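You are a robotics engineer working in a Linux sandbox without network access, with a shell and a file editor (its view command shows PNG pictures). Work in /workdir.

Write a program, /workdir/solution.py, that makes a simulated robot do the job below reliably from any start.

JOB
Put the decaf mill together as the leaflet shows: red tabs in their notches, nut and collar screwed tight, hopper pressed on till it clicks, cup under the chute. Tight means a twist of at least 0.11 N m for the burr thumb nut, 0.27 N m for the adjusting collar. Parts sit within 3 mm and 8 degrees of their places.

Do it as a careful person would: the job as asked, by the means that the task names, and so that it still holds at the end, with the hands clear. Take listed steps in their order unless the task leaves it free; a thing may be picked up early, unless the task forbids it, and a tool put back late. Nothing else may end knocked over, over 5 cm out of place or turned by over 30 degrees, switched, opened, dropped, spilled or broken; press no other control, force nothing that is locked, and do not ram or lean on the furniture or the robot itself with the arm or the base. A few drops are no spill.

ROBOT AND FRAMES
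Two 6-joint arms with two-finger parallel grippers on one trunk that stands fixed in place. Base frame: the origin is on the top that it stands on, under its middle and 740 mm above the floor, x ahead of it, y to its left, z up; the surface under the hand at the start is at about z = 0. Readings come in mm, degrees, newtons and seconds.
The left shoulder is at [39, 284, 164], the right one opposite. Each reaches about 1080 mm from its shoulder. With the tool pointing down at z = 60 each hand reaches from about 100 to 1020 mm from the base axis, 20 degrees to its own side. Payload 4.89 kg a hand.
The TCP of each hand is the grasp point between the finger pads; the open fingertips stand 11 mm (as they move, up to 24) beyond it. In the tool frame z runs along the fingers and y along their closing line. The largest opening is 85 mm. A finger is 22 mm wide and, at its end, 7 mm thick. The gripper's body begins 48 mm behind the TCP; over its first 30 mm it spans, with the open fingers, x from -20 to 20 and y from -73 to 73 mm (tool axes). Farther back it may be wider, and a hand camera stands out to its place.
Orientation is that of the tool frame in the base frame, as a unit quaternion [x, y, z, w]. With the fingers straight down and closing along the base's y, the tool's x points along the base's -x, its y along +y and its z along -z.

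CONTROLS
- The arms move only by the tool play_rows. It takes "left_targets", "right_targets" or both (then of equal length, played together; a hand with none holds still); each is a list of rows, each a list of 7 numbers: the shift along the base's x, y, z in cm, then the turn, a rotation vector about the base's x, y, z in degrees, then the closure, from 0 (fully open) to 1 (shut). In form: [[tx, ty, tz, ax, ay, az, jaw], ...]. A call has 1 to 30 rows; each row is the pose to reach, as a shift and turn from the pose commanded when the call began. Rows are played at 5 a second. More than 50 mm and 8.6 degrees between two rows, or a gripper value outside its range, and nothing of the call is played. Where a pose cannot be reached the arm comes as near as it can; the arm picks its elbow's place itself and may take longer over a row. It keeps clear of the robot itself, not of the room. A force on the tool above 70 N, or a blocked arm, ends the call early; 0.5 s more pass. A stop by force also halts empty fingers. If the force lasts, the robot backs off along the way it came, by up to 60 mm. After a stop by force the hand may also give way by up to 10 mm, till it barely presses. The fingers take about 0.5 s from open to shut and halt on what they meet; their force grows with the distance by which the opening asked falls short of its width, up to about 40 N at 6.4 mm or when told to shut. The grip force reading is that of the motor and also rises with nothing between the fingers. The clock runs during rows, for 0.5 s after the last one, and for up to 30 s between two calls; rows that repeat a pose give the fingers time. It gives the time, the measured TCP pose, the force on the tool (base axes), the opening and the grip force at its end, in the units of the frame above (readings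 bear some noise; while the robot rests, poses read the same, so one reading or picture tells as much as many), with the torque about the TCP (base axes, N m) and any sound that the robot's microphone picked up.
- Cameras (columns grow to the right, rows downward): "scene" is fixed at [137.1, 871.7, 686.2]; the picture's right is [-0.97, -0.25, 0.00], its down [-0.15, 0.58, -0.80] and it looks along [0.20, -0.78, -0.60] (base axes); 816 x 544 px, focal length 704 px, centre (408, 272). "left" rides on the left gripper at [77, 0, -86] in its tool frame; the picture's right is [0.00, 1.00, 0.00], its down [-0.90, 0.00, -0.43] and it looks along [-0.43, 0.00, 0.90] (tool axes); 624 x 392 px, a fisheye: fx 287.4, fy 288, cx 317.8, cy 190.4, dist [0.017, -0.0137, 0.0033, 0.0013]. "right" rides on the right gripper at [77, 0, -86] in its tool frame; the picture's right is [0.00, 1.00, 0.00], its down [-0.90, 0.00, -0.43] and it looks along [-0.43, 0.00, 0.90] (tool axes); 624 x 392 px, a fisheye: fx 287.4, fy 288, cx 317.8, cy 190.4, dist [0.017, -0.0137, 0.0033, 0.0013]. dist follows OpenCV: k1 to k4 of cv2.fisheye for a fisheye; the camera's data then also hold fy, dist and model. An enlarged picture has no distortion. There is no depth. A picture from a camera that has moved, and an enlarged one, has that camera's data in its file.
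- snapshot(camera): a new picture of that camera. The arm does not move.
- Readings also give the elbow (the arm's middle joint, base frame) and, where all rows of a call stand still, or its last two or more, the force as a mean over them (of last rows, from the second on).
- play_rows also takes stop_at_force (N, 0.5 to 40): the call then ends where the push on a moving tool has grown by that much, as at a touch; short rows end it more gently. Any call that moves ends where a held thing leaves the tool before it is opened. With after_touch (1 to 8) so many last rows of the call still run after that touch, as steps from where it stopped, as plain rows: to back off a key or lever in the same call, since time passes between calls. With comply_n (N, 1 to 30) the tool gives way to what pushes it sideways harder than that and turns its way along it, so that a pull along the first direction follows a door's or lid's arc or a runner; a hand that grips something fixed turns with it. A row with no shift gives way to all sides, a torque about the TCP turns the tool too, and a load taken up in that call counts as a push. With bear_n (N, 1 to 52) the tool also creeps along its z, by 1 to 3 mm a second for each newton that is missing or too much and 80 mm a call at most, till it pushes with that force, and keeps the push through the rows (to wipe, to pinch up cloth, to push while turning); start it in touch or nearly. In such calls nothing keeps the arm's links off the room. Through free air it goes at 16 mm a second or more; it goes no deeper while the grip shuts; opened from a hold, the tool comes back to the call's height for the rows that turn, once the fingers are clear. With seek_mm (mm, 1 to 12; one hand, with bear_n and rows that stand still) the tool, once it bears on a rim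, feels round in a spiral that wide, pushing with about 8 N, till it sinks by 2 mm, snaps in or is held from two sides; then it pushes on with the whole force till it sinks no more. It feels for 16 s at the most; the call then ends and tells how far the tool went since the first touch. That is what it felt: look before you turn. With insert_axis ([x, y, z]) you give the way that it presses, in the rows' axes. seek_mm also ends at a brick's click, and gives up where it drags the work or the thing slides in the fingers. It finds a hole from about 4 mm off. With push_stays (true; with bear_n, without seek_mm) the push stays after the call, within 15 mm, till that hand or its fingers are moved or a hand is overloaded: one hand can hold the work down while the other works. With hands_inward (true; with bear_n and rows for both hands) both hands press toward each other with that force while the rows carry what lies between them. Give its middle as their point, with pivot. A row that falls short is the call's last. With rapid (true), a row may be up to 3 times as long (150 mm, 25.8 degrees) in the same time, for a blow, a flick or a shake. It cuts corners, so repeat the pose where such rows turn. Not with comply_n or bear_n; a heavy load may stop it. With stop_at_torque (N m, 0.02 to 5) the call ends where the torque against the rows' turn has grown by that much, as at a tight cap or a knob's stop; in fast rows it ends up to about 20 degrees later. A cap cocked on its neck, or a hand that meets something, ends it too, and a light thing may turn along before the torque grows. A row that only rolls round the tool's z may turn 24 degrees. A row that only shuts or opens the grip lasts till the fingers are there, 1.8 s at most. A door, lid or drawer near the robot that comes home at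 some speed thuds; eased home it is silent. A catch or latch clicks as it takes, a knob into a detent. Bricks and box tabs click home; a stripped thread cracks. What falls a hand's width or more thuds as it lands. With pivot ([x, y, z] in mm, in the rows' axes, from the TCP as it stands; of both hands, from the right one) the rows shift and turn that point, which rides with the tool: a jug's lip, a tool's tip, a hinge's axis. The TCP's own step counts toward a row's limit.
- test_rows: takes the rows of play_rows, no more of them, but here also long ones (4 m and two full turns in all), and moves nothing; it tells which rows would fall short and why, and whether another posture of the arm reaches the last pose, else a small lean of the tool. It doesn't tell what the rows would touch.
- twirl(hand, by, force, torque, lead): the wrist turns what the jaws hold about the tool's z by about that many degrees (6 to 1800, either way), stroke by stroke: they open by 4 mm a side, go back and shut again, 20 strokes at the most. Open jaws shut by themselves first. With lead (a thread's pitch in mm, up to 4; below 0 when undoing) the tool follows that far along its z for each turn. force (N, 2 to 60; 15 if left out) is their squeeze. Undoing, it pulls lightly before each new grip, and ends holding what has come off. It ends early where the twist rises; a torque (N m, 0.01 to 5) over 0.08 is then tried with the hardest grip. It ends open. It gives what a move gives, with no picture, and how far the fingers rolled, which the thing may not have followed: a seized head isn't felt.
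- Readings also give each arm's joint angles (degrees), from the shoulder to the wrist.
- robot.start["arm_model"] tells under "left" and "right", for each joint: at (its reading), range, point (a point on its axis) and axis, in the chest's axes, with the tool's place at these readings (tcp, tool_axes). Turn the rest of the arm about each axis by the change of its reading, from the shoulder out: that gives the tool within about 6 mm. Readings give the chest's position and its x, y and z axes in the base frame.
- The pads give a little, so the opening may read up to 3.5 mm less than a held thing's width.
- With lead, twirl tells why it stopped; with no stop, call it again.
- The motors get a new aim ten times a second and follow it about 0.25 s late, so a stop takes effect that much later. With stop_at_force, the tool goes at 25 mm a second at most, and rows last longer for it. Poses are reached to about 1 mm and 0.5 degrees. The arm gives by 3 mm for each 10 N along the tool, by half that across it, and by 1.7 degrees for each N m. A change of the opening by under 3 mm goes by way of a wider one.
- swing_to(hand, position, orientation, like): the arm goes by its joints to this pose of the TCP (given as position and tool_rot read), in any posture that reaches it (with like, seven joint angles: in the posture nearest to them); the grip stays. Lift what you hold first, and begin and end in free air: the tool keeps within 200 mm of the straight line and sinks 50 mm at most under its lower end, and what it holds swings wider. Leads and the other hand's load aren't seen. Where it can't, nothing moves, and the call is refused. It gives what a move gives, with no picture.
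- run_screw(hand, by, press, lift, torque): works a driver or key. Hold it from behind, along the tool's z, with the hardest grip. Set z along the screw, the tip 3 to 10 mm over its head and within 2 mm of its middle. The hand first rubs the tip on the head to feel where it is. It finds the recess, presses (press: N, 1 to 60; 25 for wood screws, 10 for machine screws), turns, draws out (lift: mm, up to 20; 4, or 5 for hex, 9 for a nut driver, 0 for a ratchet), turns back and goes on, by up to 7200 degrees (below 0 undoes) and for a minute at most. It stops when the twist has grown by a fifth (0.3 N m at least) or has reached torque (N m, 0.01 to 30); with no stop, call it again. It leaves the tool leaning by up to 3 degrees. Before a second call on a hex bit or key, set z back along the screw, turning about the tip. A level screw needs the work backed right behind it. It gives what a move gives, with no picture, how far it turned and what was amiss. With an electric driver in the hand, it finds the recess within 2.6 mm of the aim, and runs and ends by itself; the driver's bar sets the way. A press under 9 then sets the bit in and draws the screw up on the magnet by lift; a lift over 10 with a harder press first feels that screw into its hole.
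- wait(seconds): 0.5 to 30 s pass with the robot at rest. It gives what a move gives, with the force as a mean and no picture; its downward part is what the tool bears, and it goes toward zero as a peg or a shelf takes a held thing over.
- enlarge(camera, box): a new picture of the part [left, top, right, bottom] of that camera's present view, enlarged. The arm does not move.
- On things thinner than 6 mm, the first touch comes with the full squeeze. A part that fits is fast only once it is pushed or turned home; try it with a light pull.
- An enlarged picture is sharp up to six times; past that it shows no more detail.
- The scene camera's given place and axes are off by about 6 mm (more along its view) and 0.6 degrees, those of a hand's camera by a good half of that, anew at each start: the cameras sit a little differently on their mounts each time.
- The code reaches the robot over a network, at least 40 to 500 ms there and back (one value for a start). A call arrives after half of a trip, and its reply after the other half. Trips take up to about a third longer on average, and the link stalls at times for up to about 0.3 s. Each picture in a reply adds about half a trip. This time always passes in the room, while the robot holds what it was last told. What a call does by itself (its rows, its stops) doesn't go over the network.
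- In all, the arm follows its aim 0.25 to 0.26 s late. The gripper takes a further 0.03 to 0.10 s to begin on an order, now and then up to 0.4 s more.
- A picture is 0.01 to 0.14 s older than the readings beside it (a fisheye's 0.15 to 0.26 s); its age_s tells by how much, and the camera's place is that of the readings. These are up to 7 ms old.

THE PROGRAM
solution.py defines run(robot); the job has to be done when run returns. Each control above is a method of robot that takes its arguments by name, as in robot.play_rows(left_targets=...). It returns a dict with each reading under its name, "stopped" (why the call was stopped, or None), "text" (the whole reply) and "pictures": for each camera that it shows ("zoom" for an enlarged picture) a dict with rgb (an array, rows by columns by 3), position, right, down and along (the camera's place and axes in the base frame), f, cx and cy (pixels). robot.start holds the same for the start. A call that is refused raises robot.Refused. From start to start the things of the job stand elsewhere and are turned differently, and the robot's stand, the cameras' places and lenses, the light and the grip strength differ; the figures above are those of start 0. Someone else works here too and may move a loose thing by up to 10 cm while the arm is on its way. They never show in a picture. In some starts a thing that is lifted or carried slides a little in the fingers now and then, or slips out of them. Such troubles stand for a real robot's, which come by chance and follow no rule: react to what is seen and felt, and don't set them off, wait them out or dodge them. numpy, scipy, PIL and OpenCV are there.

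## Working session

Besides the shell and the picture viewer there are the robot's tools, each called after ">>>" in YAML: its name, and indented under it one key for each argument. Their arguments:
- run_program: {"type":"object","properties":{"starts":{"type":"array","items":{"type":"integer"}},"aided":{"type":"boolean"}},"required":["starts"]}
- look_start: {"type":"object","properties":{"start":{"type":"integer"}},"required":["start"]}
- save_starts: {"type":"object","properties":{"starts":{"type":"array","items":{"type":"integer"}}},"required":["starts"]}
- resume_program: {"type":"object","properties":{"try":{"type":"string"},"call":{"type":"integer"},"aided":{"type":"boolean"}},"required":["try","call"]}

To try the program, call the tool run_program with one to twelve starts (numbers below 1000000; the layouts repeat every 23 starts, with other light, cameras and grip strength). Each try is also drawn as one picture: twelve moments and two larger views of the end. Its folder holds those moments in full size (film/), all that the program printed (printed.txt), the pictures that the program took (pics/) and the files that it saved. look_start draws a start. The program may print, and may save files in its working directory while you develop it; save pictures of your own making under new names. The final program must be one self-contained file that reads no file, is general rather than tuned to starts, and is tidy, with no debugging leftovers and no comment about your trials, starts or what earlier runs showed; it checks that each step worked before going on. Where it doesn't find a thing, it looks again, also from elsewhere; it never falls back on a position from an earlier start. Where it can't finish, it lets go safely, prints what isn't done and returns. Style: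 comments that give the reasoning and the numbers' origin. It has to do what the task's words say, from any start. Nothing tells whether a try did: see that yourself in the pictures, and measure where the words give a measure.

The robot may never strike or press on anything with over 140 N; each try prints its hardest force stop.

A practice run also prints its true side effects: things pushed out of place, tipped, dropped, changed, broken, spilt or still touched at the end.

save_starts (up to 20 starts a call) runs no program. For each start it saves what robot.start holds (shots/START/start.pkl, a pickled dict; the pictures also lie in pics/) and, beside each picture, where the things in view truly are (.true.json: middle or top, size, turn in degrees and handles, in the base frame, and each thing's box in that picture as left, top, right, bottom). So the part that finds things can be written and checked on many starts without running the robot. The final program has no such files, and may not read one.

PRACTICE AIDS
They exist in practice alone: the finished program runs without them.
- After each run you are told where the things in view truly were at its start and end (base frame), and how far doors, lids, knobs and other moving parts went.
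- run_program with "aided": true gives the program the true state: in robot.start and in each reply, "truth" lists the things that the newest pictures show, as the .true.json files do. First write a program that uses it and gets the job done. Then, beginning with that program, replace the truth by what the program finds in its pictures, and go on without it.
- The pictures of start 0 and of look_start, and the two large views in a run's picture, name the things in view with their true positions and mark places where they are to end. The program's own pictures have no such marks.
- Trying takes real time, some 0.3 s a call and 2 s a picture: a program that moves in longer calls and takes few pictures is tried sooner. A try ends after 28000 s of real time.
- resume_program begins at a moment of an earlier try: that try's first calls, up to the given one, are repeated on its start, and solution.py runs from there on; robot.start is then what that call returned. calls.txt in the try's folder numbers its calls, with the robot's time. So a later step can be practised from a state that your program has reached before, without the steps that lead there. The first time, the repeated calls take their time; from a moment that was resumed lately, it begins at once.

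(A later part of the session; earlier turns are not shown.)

View /workdir/view/sheet0.jpg

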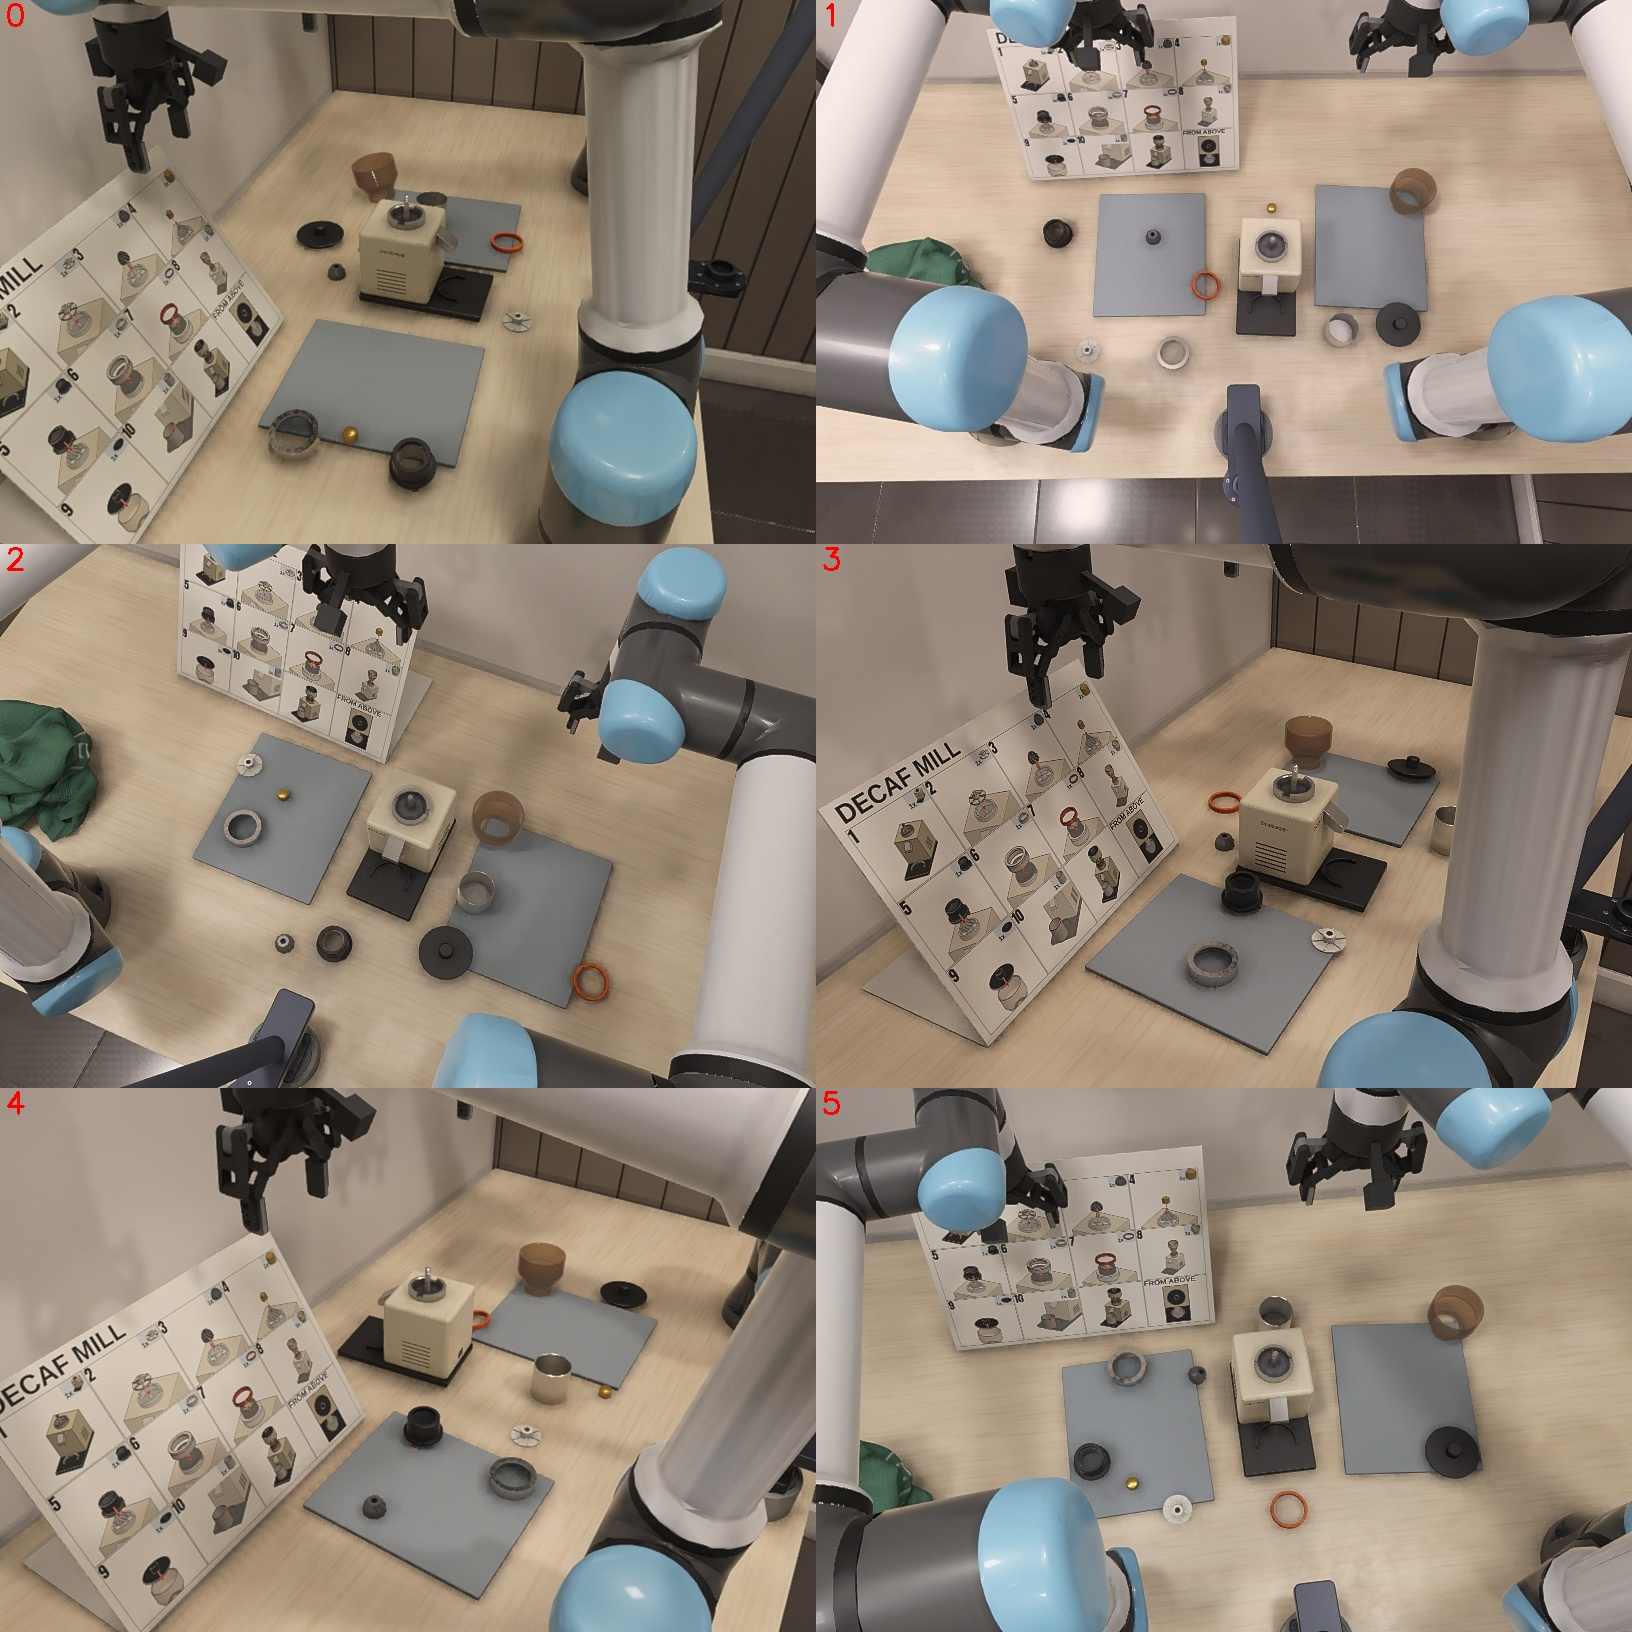

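View /workdir/view/sheet1.jpg

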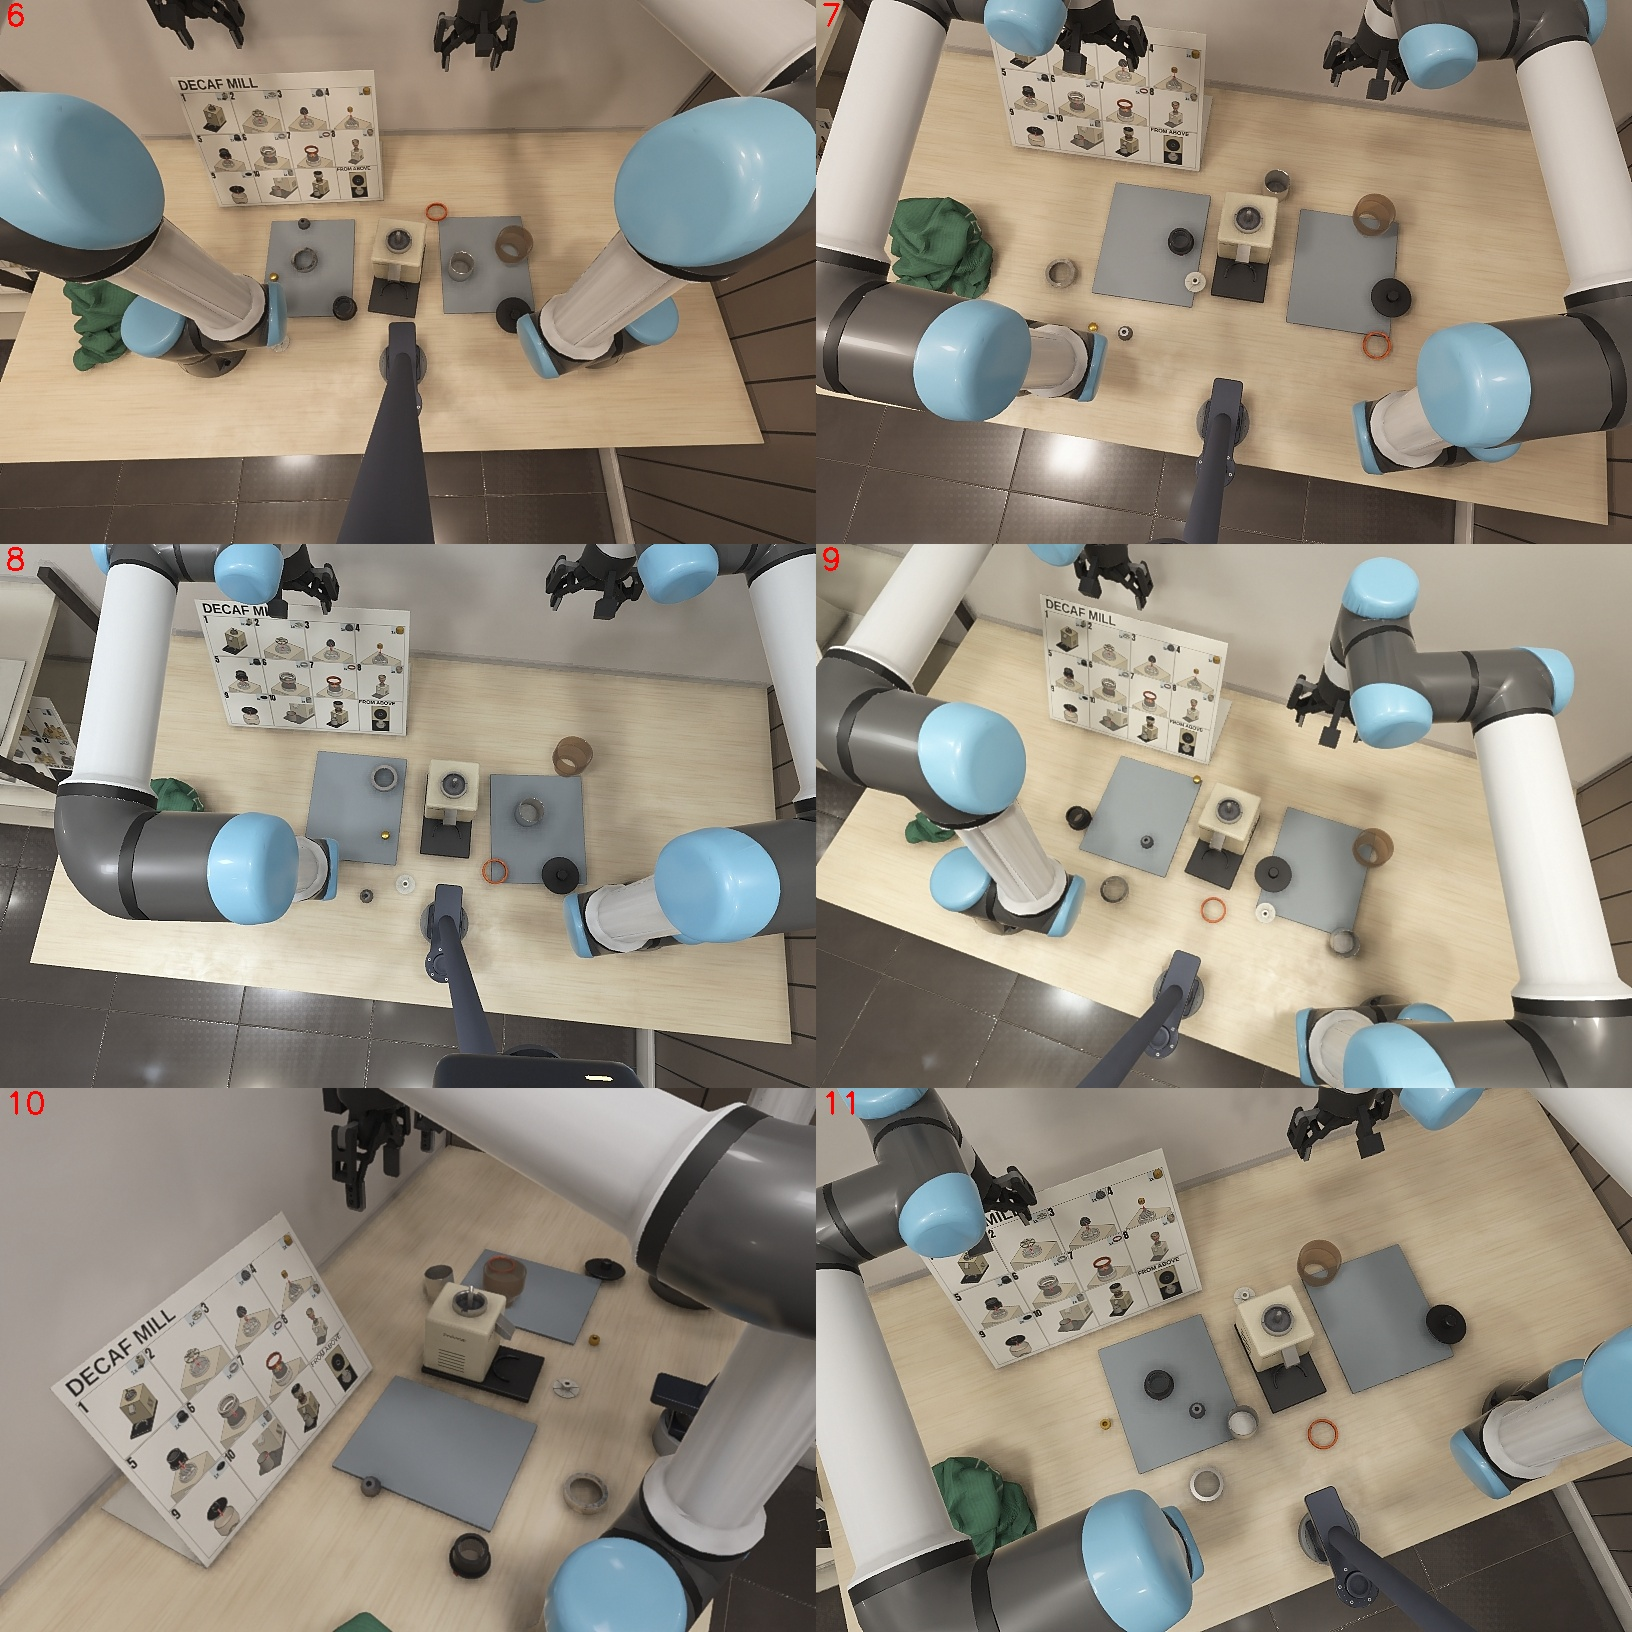

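View /workdir/view/sheet2.jpg

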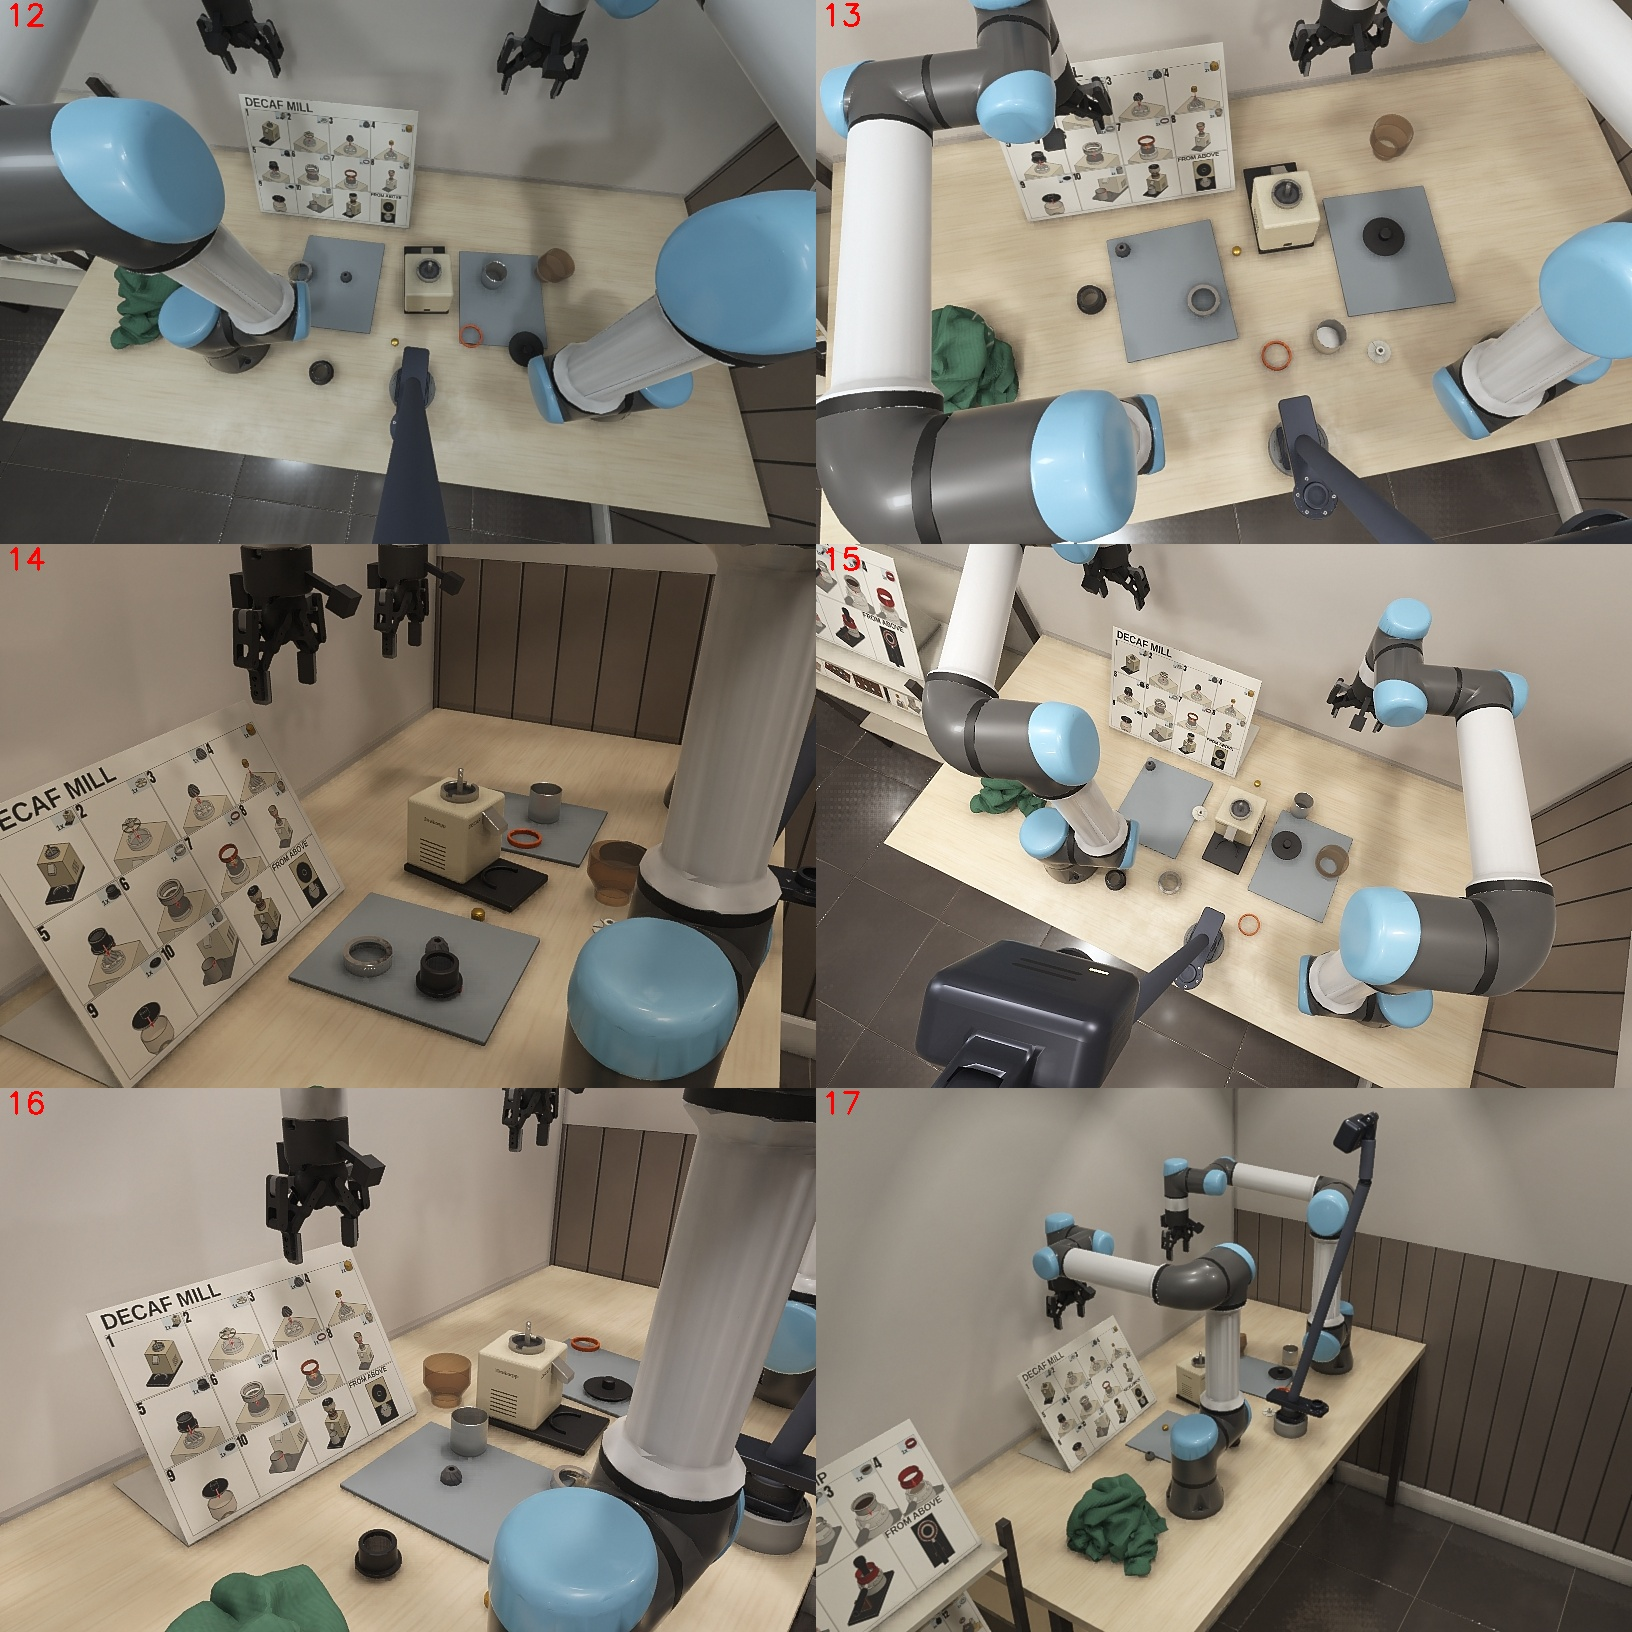

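View /workdir/view/sheet3.jpg

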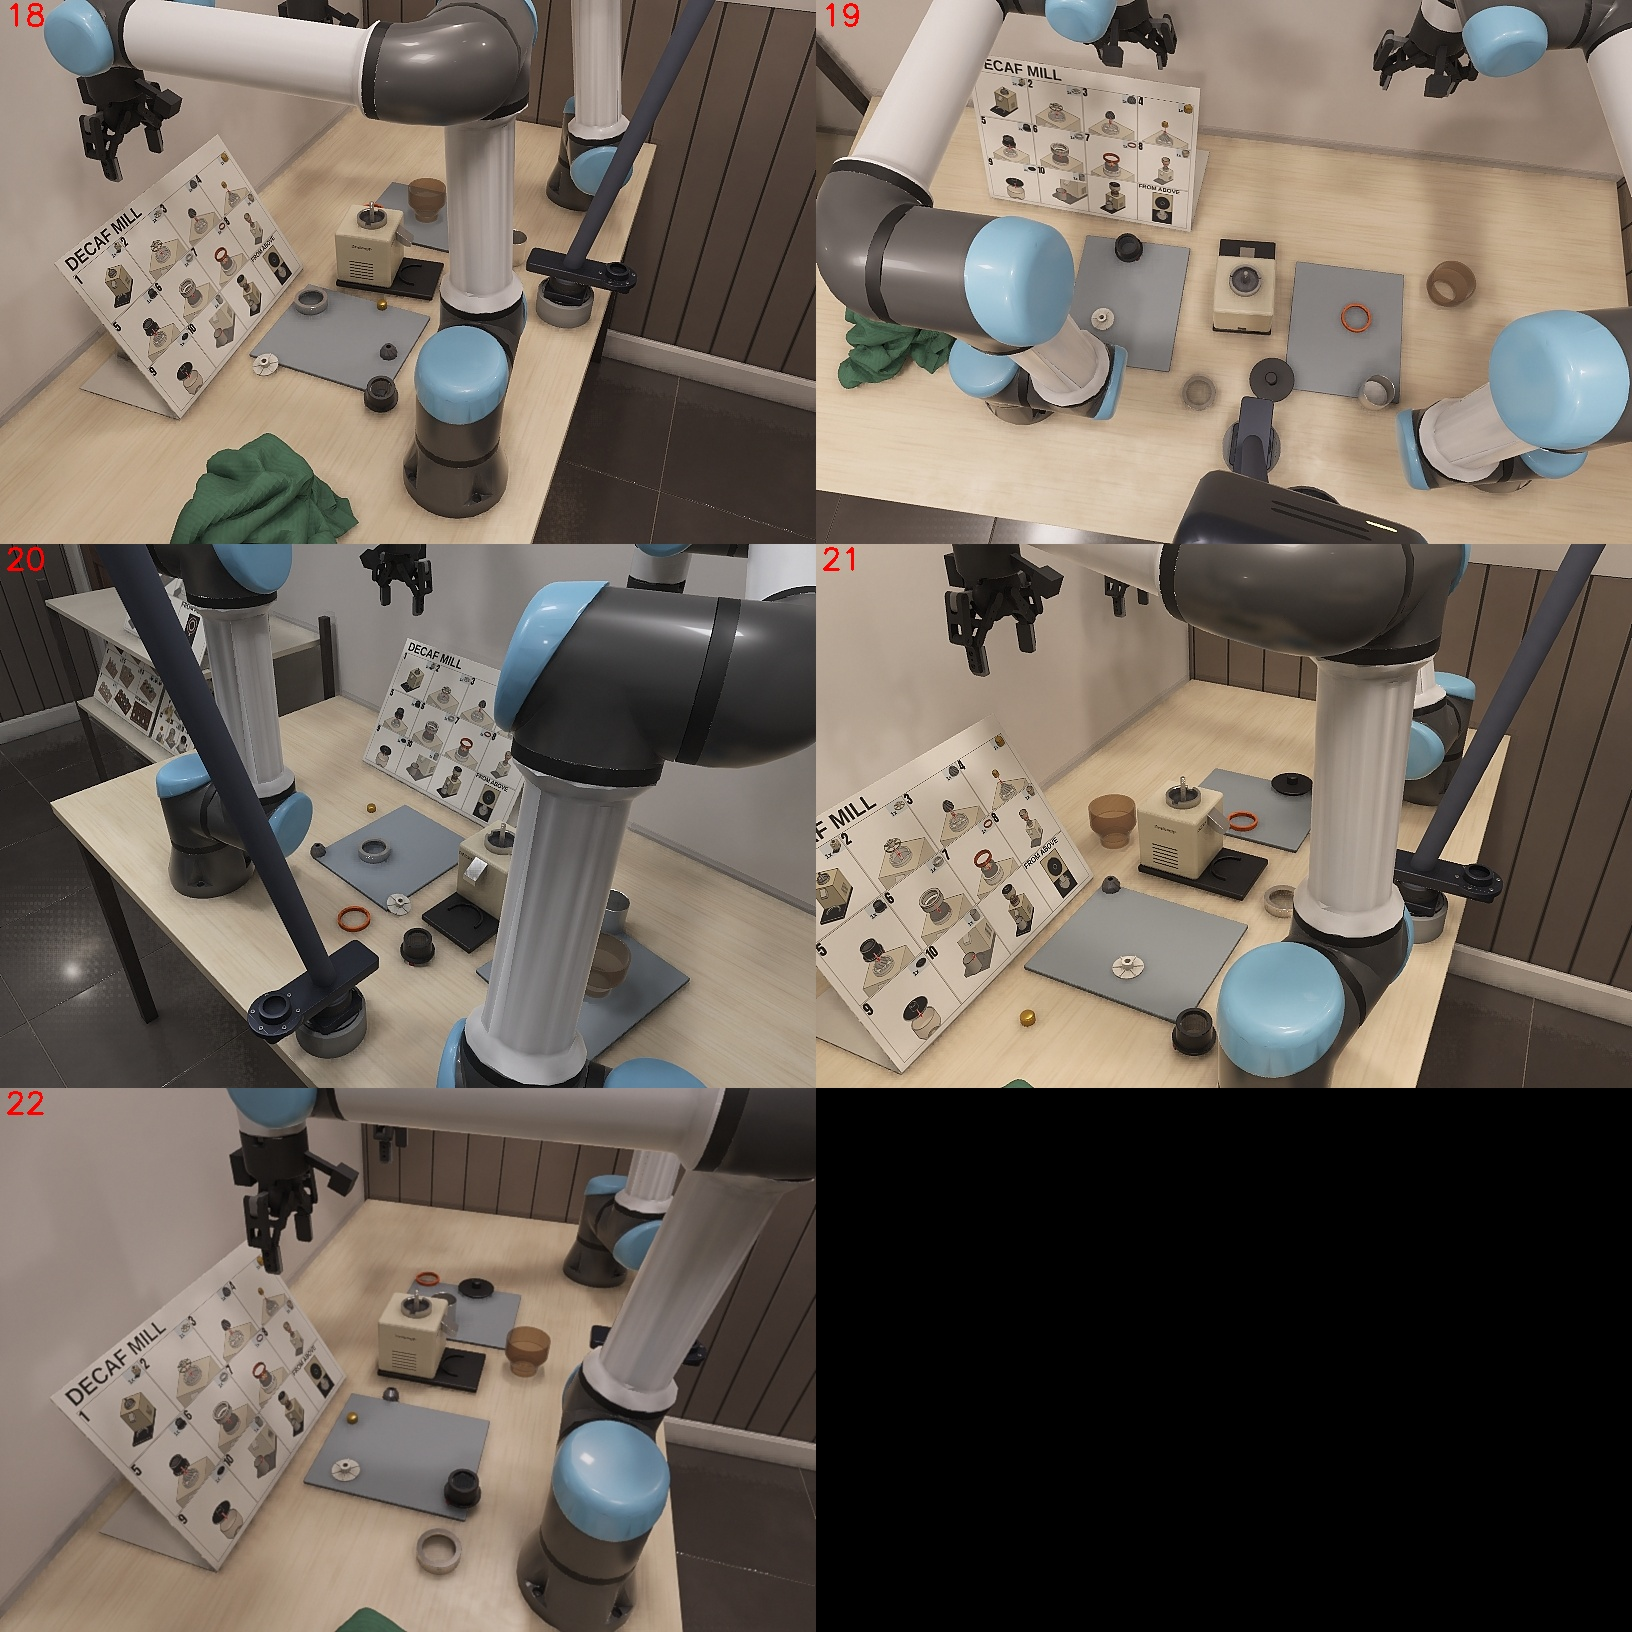

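```bash
cd /workdir; cat > dev/base.py <<'E'
import numpy as np, cv2, pickle, time, os, json
from scipy.spatial.transform import Rotation as Rot
DOWN=np.array([[-1.,0,0],[0,1,0],[0,0,-1]])
def rz(d): return Rot.from_euler('z',d,degrees=True).as_matrix()
def ry(d): return Rot.from_euler('y',d,degrees=True).as_matrix()
def rx(d): return Rot.from_euler('x',d,degrees=True).as_matrix()
class B:
    def __init__(s,robot):
        s.r=robot; s.last=robot.start; s.jaw={'left':0,'right':0}; s.n=0
    def pose(s,h):
        return np.array(s.last[h+'_position'],float),Rot.from_quat(s.last[h+'_tool_rot']).as_matrix()
    def rows(s,h,p,R,jaw=None,step=40,astep=8):
        p0,R0=s.pose(h)
        if jaw is None: jaw=s.jaw[h]
        d=np.array(p,float)-p0; w=Rot.from_matrix(R@R0.T).as_rotvec(degrees=True)
        n=int(max(1,np.ceil(np.linalg.norm(d)/step),np.ceil(np.linalg.norm(w)/astep)))
        return [list(d*k/n/10)+list(w*k/n)+[jaw] for k in range(1,n+1)]
    def play(s,h,rows,**k):
        rows=[[float(v) for v in r] for r in rows]
        s.last=s.r.play_rows(**{h+'_targets':rows},**k); s.jaw[h]=rows[-1][6]
        return s.last
    def move(s,h,p,R,jaw=None,step=40,**k):
        while True:
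            rows=s.rows(h,p,R,jaw,step)
            o=s.play(h,rows[:30],**k)
            if len(rows)<=30 or o['stopped']: return o
    def show(s,h,tag=''):
        o=s.last
        print(tag,'t',o['clock'],'p',o[h+'_position'],'F',o[h+'_force'],'T',o[h+'_torque'],'gap',o[h+'_finger_gap'],o[h+'_grip_force'],'stop',o['stopped'])
def project(c,P):
    d=np.asarray(P,float)-c['position']; x=d@c['right']; y=d@c['down']; z=d@c['along']
    if c.get('model')=='fisheye':
        r=np.hypot(x,y)+1e-9; t=np.arctan2(r,z); k=c['dist']; td=t*(1+k[0]*t**2+k[1]*t**4+k[2]*t**6+k[3]*t**8)
        return np.stack([c['cx']+c['f']*td*x/r,c['cy']+c['fy']*td*y/r],-1)
    return np.stack([c['cx']+c['f']*x/z,c['cy']+c.get('fy',c['f'])*y/z],-1)
E
cat > dev/t1.py <<'E'
def run(robot):
    print(os.getcwd(), os.listdir('.'), os.path.exists('/workdir/dev'), os.cpu_count(), cv2.__version__)
    b=B(robot)
    print([m for m in dir(robot) if not m.startswith('_')])
    print(robot.start.keys()); print(robot.start.get('truth'))
    o=b.move('left',[480,332,290],ry(-25)@DOWN)
    print(o['text']); print(o.keys(), o['pictures'].keys())
    t=time.time()
    o=robot.snapshot(camera='left'); print(o['text'], time.time()-t)
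    for box in ([100,0,320,140],[310,0,530,140],[100,110,320,250],[310,110,530,250],[100,220,320,360],[310,220,530,360]):
        t=time.time()
        o=robot.enlarge(camera='left',box=box)
        print(time.time()-t,o['text'],{k:(v if k!='rgb' else v.shape) for k,v in o['pictures']['zoom'].items()})
E
cat dev/base.py dev/t1.py > solution.py
```

```text
(no output)
```

>>> run_program:
  starts: [0]
  aided: true

```text
start 0: the program ran to its end; ended at 4 s after 8 calls; force stops 0; side effects: none; picture: runs/004_start0/film.png
truly, at the start (base frame, mm): decaf mill middle [324.0, 3.0, 84.0], turned -92.0 degrees; grounds sweeper middle [179.0, 43.0, 7.0], turned 26.0 degrees; cone burr middle [475.0, -1.0, 9.0], turned 179.0 degrees; ring burr middle [262.0, 344.0, 23.0], turned -69.0 degrees; hopper seal middle [222.0, -146.0, 13.0], turned 176.0 degrees; small hopper lid middle [538.0, -98.0, 14.0], turned -64.0 degrees; grounds cup middle [359.0, -170.0, 36.0], turned 172.0 degrees; burr thumb nut middle [346.0, 317.0, 15.0], turned -89.0 degrees; adjusting collar middle [410.0, 335.0, 15.0], turned -180.0 degrees; small hopper middle [480.0, -249.0, 41.0], turned -48.0 degrees; mill leaflet middle [612.0, 332.0, 133.0], turned -91.0 degrees; mill parts board middle [340.0, 220.0, 4.0], turned -90.0 degrees; mill fittings board middle [338.0, -177.0, 4.0], turned -89.0 degrees
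truly, at the end (base frame, mm): decaf mill middle [324.0, 3.0, 84.0], turned -92.0 degrees; grounds sweeper middle [179.0, 43.0, 7.0], turned 26.0 degrees; cone burr middle [475.0, -1.0, 9.0], turned 179.0 degrees; ring burr middle [262.0, 344.0, 23.0], turned -69.0 degrees; hopper seal middle [222.0, -146.0, 13.0], turned 176.0 degrees; small hopper lid middle [538.0, -98.0, 14.0], turned -64.0 degrees; grounds cup middle [359.0, -170.0, 36.0], turned 172.0 degrees; burr thumb nut middle [346.0, 317.0, 15.0], turned -89.0 degrees; adjusting collar middle [410.0, 335.0, 15.0], turned -180.0 degrees; small hopper middle [480.0, -249.0, 41.0], turned -48.0 degrees; mill leaflet middle [612.0, 332.0, 133.0], turned -91.0 degrees; mill parts board middle [340.0, 220.0, 4.0], turned -90.0 degrees; mill fittings board middle [338.0, -177.0, 4.0], turned -89.0 degrees; green t-shirt middle [253.0, 633.0, 44.0]
.1, 163.9]
chest axes: [[1.0, 0.0001, 0.0], [-0.0001, 1.0, 0.0], [0.0, 0.0, 1.0]]
dict_keys(['stopped', 'text', 'clock', 'left_position', 'left_tool_rot', 'left_force', 'left_torque', 'left_finger_gap', 'left_grip_force', 'left_joint angles', 'left_elbow', 'right_position', 'right_tool_rot', 'right_force', 'right_torque', 'right_finger_gap', 'right_grip_force', 'right_joint angles', 'right_elbow', "left joints allow a turn about the tool's z of", 'chest position', 'chest axes', 'truth', 'pictures']) dict_keys([])
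taken 1.2426583766937256
1.3733046054840088 1.85 times; it has an f, cx and cy of its own {'position': array([373.8, 332.8, 335. ]), 'right': array([-4.e-04,  1.e+00,  7.e-04]), 'down': array([ 6.381e-01, -3.000e-04,  7.699e-01]), 'along': array([ 0.7699,  0.0008, -0.6381]), 'f': 530.3, 'cx': 619.1, 'cy': 628.8, 'age_s': 0.169, 'rgb': (624, 624, 3)}
1.9255421161651611 1.89 times; it has an f, cx and cy of its own {'position': array([373.8, 332.7, 335. ]), 'right': array([-5.e-04,  1.e+00,  8.e-04]), 'down': array([ 6.385e-01, -3.000e-04,  7.696e-01]), 'along': array([ 0.7696,  0.001 , -0.6385]), 'f': 542.2, 'cx': 17.1, 'cy': 631.4, 'age_s': 0.165, 'rgb': (624, 624, 3)}
1.0724608898162842 2.22 times; it has an f, cx and cy of its own {'position': array([373.9, 332.7, 335. ]), 'right': array([-5.e-04,  1.e+00,  7.e-04]), 'down': array([ 6.385e-01, -2.000e-04,  7.695e-01]), 'along': array([ 0.7695,  0.0009, -0.6385]), 'f': 637.5, 'cx': 618.7, 'cy': 342.7, 'age_s': 0.164, 'rgb': (624, 624, 3)}
1.0587835311889648 2.26 times; it has an f, cx and cy of its own {'position': array([373.9, 332.7, 335. ]), 'right': array([-6.e-04,  1.e+00,  7.e-04]), 'down': array([ 6.386e-01, -2.000e-04,  7.695e-01]), 'along': array([ 0.7695,  0.0009, -0.6386]), 'f': 649.4, 'cx': 17.8, 'cy': 342.7, 'age_s': 0.164, 'rgb': (624, 624, 3)}
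1.0849878787994385 1.94 times; it has an f, cx and cy of its own {'position': array([373.9, 332.7, 335. ]), 'right': array([-6.e-04,  1.e+00,  7.e-04]), 'down': array([ 6.385e-01, -2.000e-04,  7.695e-01]), 'along': array([ 0.7695,  0.0009, -0.6385]), 'f': 557.8, 'cx': 619.1, 'cy': 42.5, 'age_s': 0.183, 'rgb': (624, 624, 3)}
1.1105821132659912 1.98 times; it has an f, cx and cy of its own {'position': array([373.9, 332.7, 335. ]), 'right': array([-6.e-04,  1.e+00,  7.e-04]), 'down': array([ 6.385e-01, -2.000e-04,  7.696e-01]), 'along': array([ 0.7696,  0.0009, -0.6385]), 'f': 569.6, 'cx': 17.4, 'cy': 40.5, 'age_s': 0.16, 'rgb': (624, 624, 3)}
```

```bash
cd /workdir; ls -R runs/004_start0 | head -60; head -c 2500 runs/004_start0/printed.txt | cut -c1-600; cat runs/004_start0/calls.txt; grep -n "allow" runs/004_start0/printed.txt | cut -c1-200 | head -3
python3 -c "
import cv2,numpy as np,glob
f=sorted(glob.glob('runs/004_start0/pics/*zoom.png'));im=[cv2.imread(x) for x in f]
cv2.imwrite('view/a.jpg',np.vstack([np.hstack(im[i:i+2]) for i in (0,2,4)]))"
```

```text
runs/004_start0:
calls.txt
film
film.png
pics
printed.txt
solution.py

runs/004_start0/film:
00_0s.png
01_0s.png
02_0s.png
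03_0s.png
04_0s.png
05_0s.png
06_4s.png
07_4s.png
08_4s.png
09_4s.png
10_4s.png
11_4s.png

runs/004_start0/pics:
000_left.json
000_left.png
000_right.json
000_right.png
000_scene.json
000_scene.png
002_left.json
002_left.png
003_zoom.json
003_zoom.png
004_zoom.json
004_zoom.png
005_zoom.json
005_zoom.png
006_zoom.json
006_zoom.png
007_zoom.json
007_zoom.png
008_zoom.json
008_zoom.png
/workdir/runs/004_start0 ['.link', 'solution.py', 'printed.txt', 'pics'] True 2 4.12.0
['Refused', 'start']
dict_keys(['stopped', 'text', 'clock', 'left_position', 'left_tool_rot', 'left_force', 'left_torque', 'left_finger_gap', 'left_grip_force', 'left_joint angles', 'left_elbow', 'right_position', 'right_tool_rot', 'right_force', 'right_torque', 'right_finger_gap', 'right_grip_force', 'right_joint angles', 'right_elbow', 'chest position', 'chest axes', 'truth', 'pictures', 'arm_model'])
[{'name': 'decaf mill', 'centre': [324.0, 3.0, 84.0], 'size': [110.0, 188.0, 167.0], 'yaw': -92.0, 'tilt': 0, 'foot_top_z': [0.0, 167.0]}, {'name': 'grounds sweeper', 'centre': [179.0, 43.0, 7.0], 'size': [42.0, 40.0, 14.0], 'yaw': 26.0, 'tilt': 0, 'foot_top_z': [0.0, 14.0]}, {'name': 'cone burr', 'centre': [475.0, -1.0, 9.0], 'size': [29.0, 29.0, 18.0], 'yaw': 179.0, 'tilt': 0, 'foot_top_z': [0.0, 18.0]}, {'name': 'ring burr', 'centre': [262.0, 344.0, 23.0], 'size': [55.0, 53.0, 36.0], 'yaw': -69.0, 'tilt': 11, 'foot_top_z': [-2.0, 47.0]}, {'name': 'hopper seal', 'centre': [222.0, -146.0, 13.
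clock: 1.7
left_position: [479.4, 332.6, 289.0]
left_tool_rot: [-0.001, 0.976, -0.001, 0.218]
left_force: [-0.7, -0.3, -0.1]
left_torque: [-0.01, 0.04, 0.01]
left_finger_gap: 85.0
left_gri
1 1.7 s play_rows
2 1.9 s snapshot
3 2.2 s enlarge
4 2.5 s enlarge
5 2.8 s enlarge
6 3.1 s enlarge
7 3.4 s enlarge
8 3.7 s enlarge
22:left joints allow a turn about the tool's z of: [160.0, -180.0]
25:dict_keys(['stopped', 'text', 'clock', 'left_position', 'left_tool_rot', 'left_force', 'left_torque', 'left_finger_gap', 'left_grip_force', 'left_joint angles', 'left_elbow', 'right_position', 'rig
```

View /workdir/view/a.jpg

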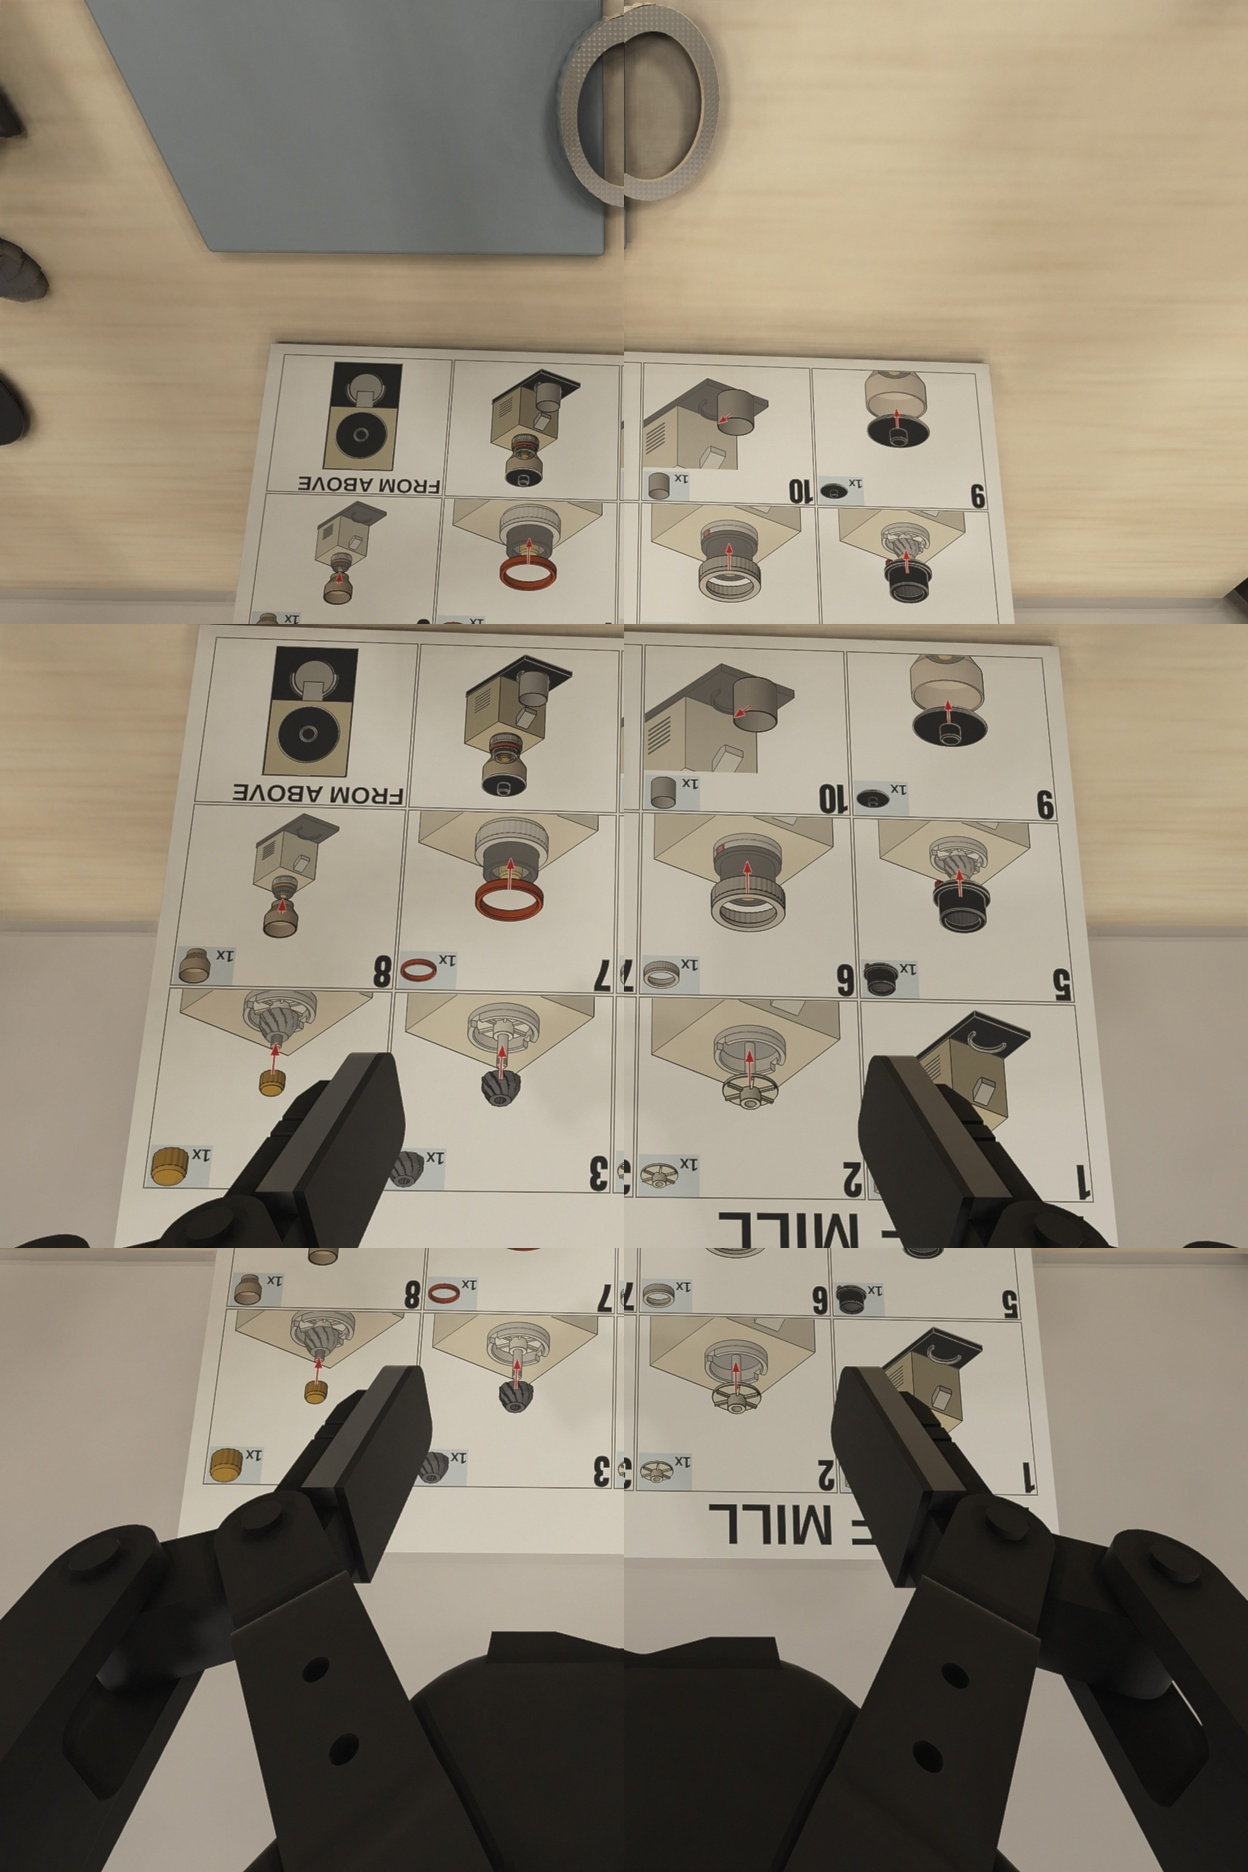

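```bash
cd /workdir; cat >> dev/base.py <<'E'
CAMP=np.array([77.,0,-86]); CAMA=np.array([-0.43,0,0.903])
def campose(s,h):
    p,R=s.pose(h); c=dict(s.r.start['pictures'][h]) if h in s.r.start['pictures'] else dict(model='fisheye',f=287.4,fy=288.,cx=317.8,cy=190.4,dist=[0.017,-0.0137,0.0033,0.0013])
    c.update(position=p+R@CAMP,right=R@[0,1,0],down=R@[-0.903,0,-0.43],along=R@CAMA); return c
def zoom(s,h,P,rad):
    c=campose(s,h) if h!='scene' else s.r.start['pictures']['scene']
    u=project(c,P); k=max(rad*c['f']/np.linalg.norm(np.array(P)-c['position']),20)
    W,H=(624,392) if h!='scene' else (816,544)
    box=[max(0,u[0]-k),max(0,u[1]-k),min(W,u[0]+k),min(H,u[1]+k)]
    s.last=s.r.enlarge(camera=h,box=[int(round(v)) for v in box]); return s.last['pictures']['zoom']
def aim(s,h,P,R,dist):
    return s.move(h,np.array(P,float)-R@(CAMP+dist*CAMA),R)
B.zoom=zoom; B.aim=aim
def truth(o): return {t['name']:t for t in o['truth']}
E
cat > dev/t2.py <<'E'
def run(robot):
    b=B(robot); T=truth(robot.start)
    o=b.move('left',[470,329,300],ry(-25)@DOWN)
    L=np.array(T['mill leaflet']['centre'])
    # panels
    for dy in (50,-50,-150,150):
        b.move('left',[480,329+dy,300],ry(-25)@DOWN)
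        for k,(dx,dz) in enumerate(((38,58),(-17,-18),(-65,-85))):
            b.zoom('left',L+[dx,dy,dz],52)
    b.move('left',[400,250,300],DOWN)
    M=np.array(T['decaf mill']['centre'])+[33,-7,60]
    b.aim('left',M,DOWN,190); b.zoom('left',M,45)
    b.aim('left',M,ry(25)@DOWN,160); b.zoom('left',M,45)
    b.aim('left',M,rz(-60)@ry(-40)@DOWN,200); b.zoom('left',M,45)
    b.move('left',[400,150,300],DOWN)
    for n in ('cone burr','ring burr','adjusting collar','burr thumb nut'):
        P=np.array(T[n]['centre']); r=max(T[n]['size'])*0.75
        b.aim('left',P,ry(10)@DOWN,165); b.zoom('left',P,r)
        b.zoom('scene',P,r)
        b.move('left',b.pose('left')[0]+[0,0,100],DOWN)
    b.move('left',[400,300,330],DOWN)
    b.move('right',[300,-200,330],DOWN)
    for n in ('hopper seal','grounds cup','small hopper lid','small hopper','grounds sweeper'):
        P=np.array(T[n]['centre']); r=max(T[n]['size'])*0.75
        b.aim('right',P,ry(0)@DOWN,230); b.zoom('right',P,r)
        b.zoom('scene',P,r)
    b.zoom('scene',T['decaf mill']['centre'],130)
    b.zoom('scene',M,50)
E
cat dev/base.py dev/t2.py > solution.py
cat > dev/tile.py <<'E'
import sys,cv2,numpy as np
# tile.py out cols size [r] files...
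out,cols,size=sys.argv[1],int(sys.argv[2]),int(sys.argv[3]); fs=sys.argv[4:]
rot=fs[0]=='r'
if rot: fs=fs[1:]
ims=[]
for f in fs:
    im=cv2.imread(f); s=size/max(im.shape[:2]); im=cv2.resize(im,None,fx=s,fy=s,interpolation=cv2.INTER_AREA)
    if rot: im=im[::-1,::-1].copy()
    cv2.putText(im,f.split('/')[-1][:14],(3,14),0,0.5,(0,0,255),1); ims.append(im)
H=max(i.shape[0] for i in ims); W=max(i.shape[1] for i in ims)
rows=-(-len(ims)//cols); o=np.zeros((rows*H,cols*W,3),np.uint8)
for k,i in enumerate(ims): o[k//cols*H:k//cols*H+i.shape[0],k%cols*W:k%cols*W+i.shape[1]]=i
cv2.imwrite(out,o,[cv2.IMWRITE_JPEG_QUALITY,92])
E
```

```text
(no output)
```

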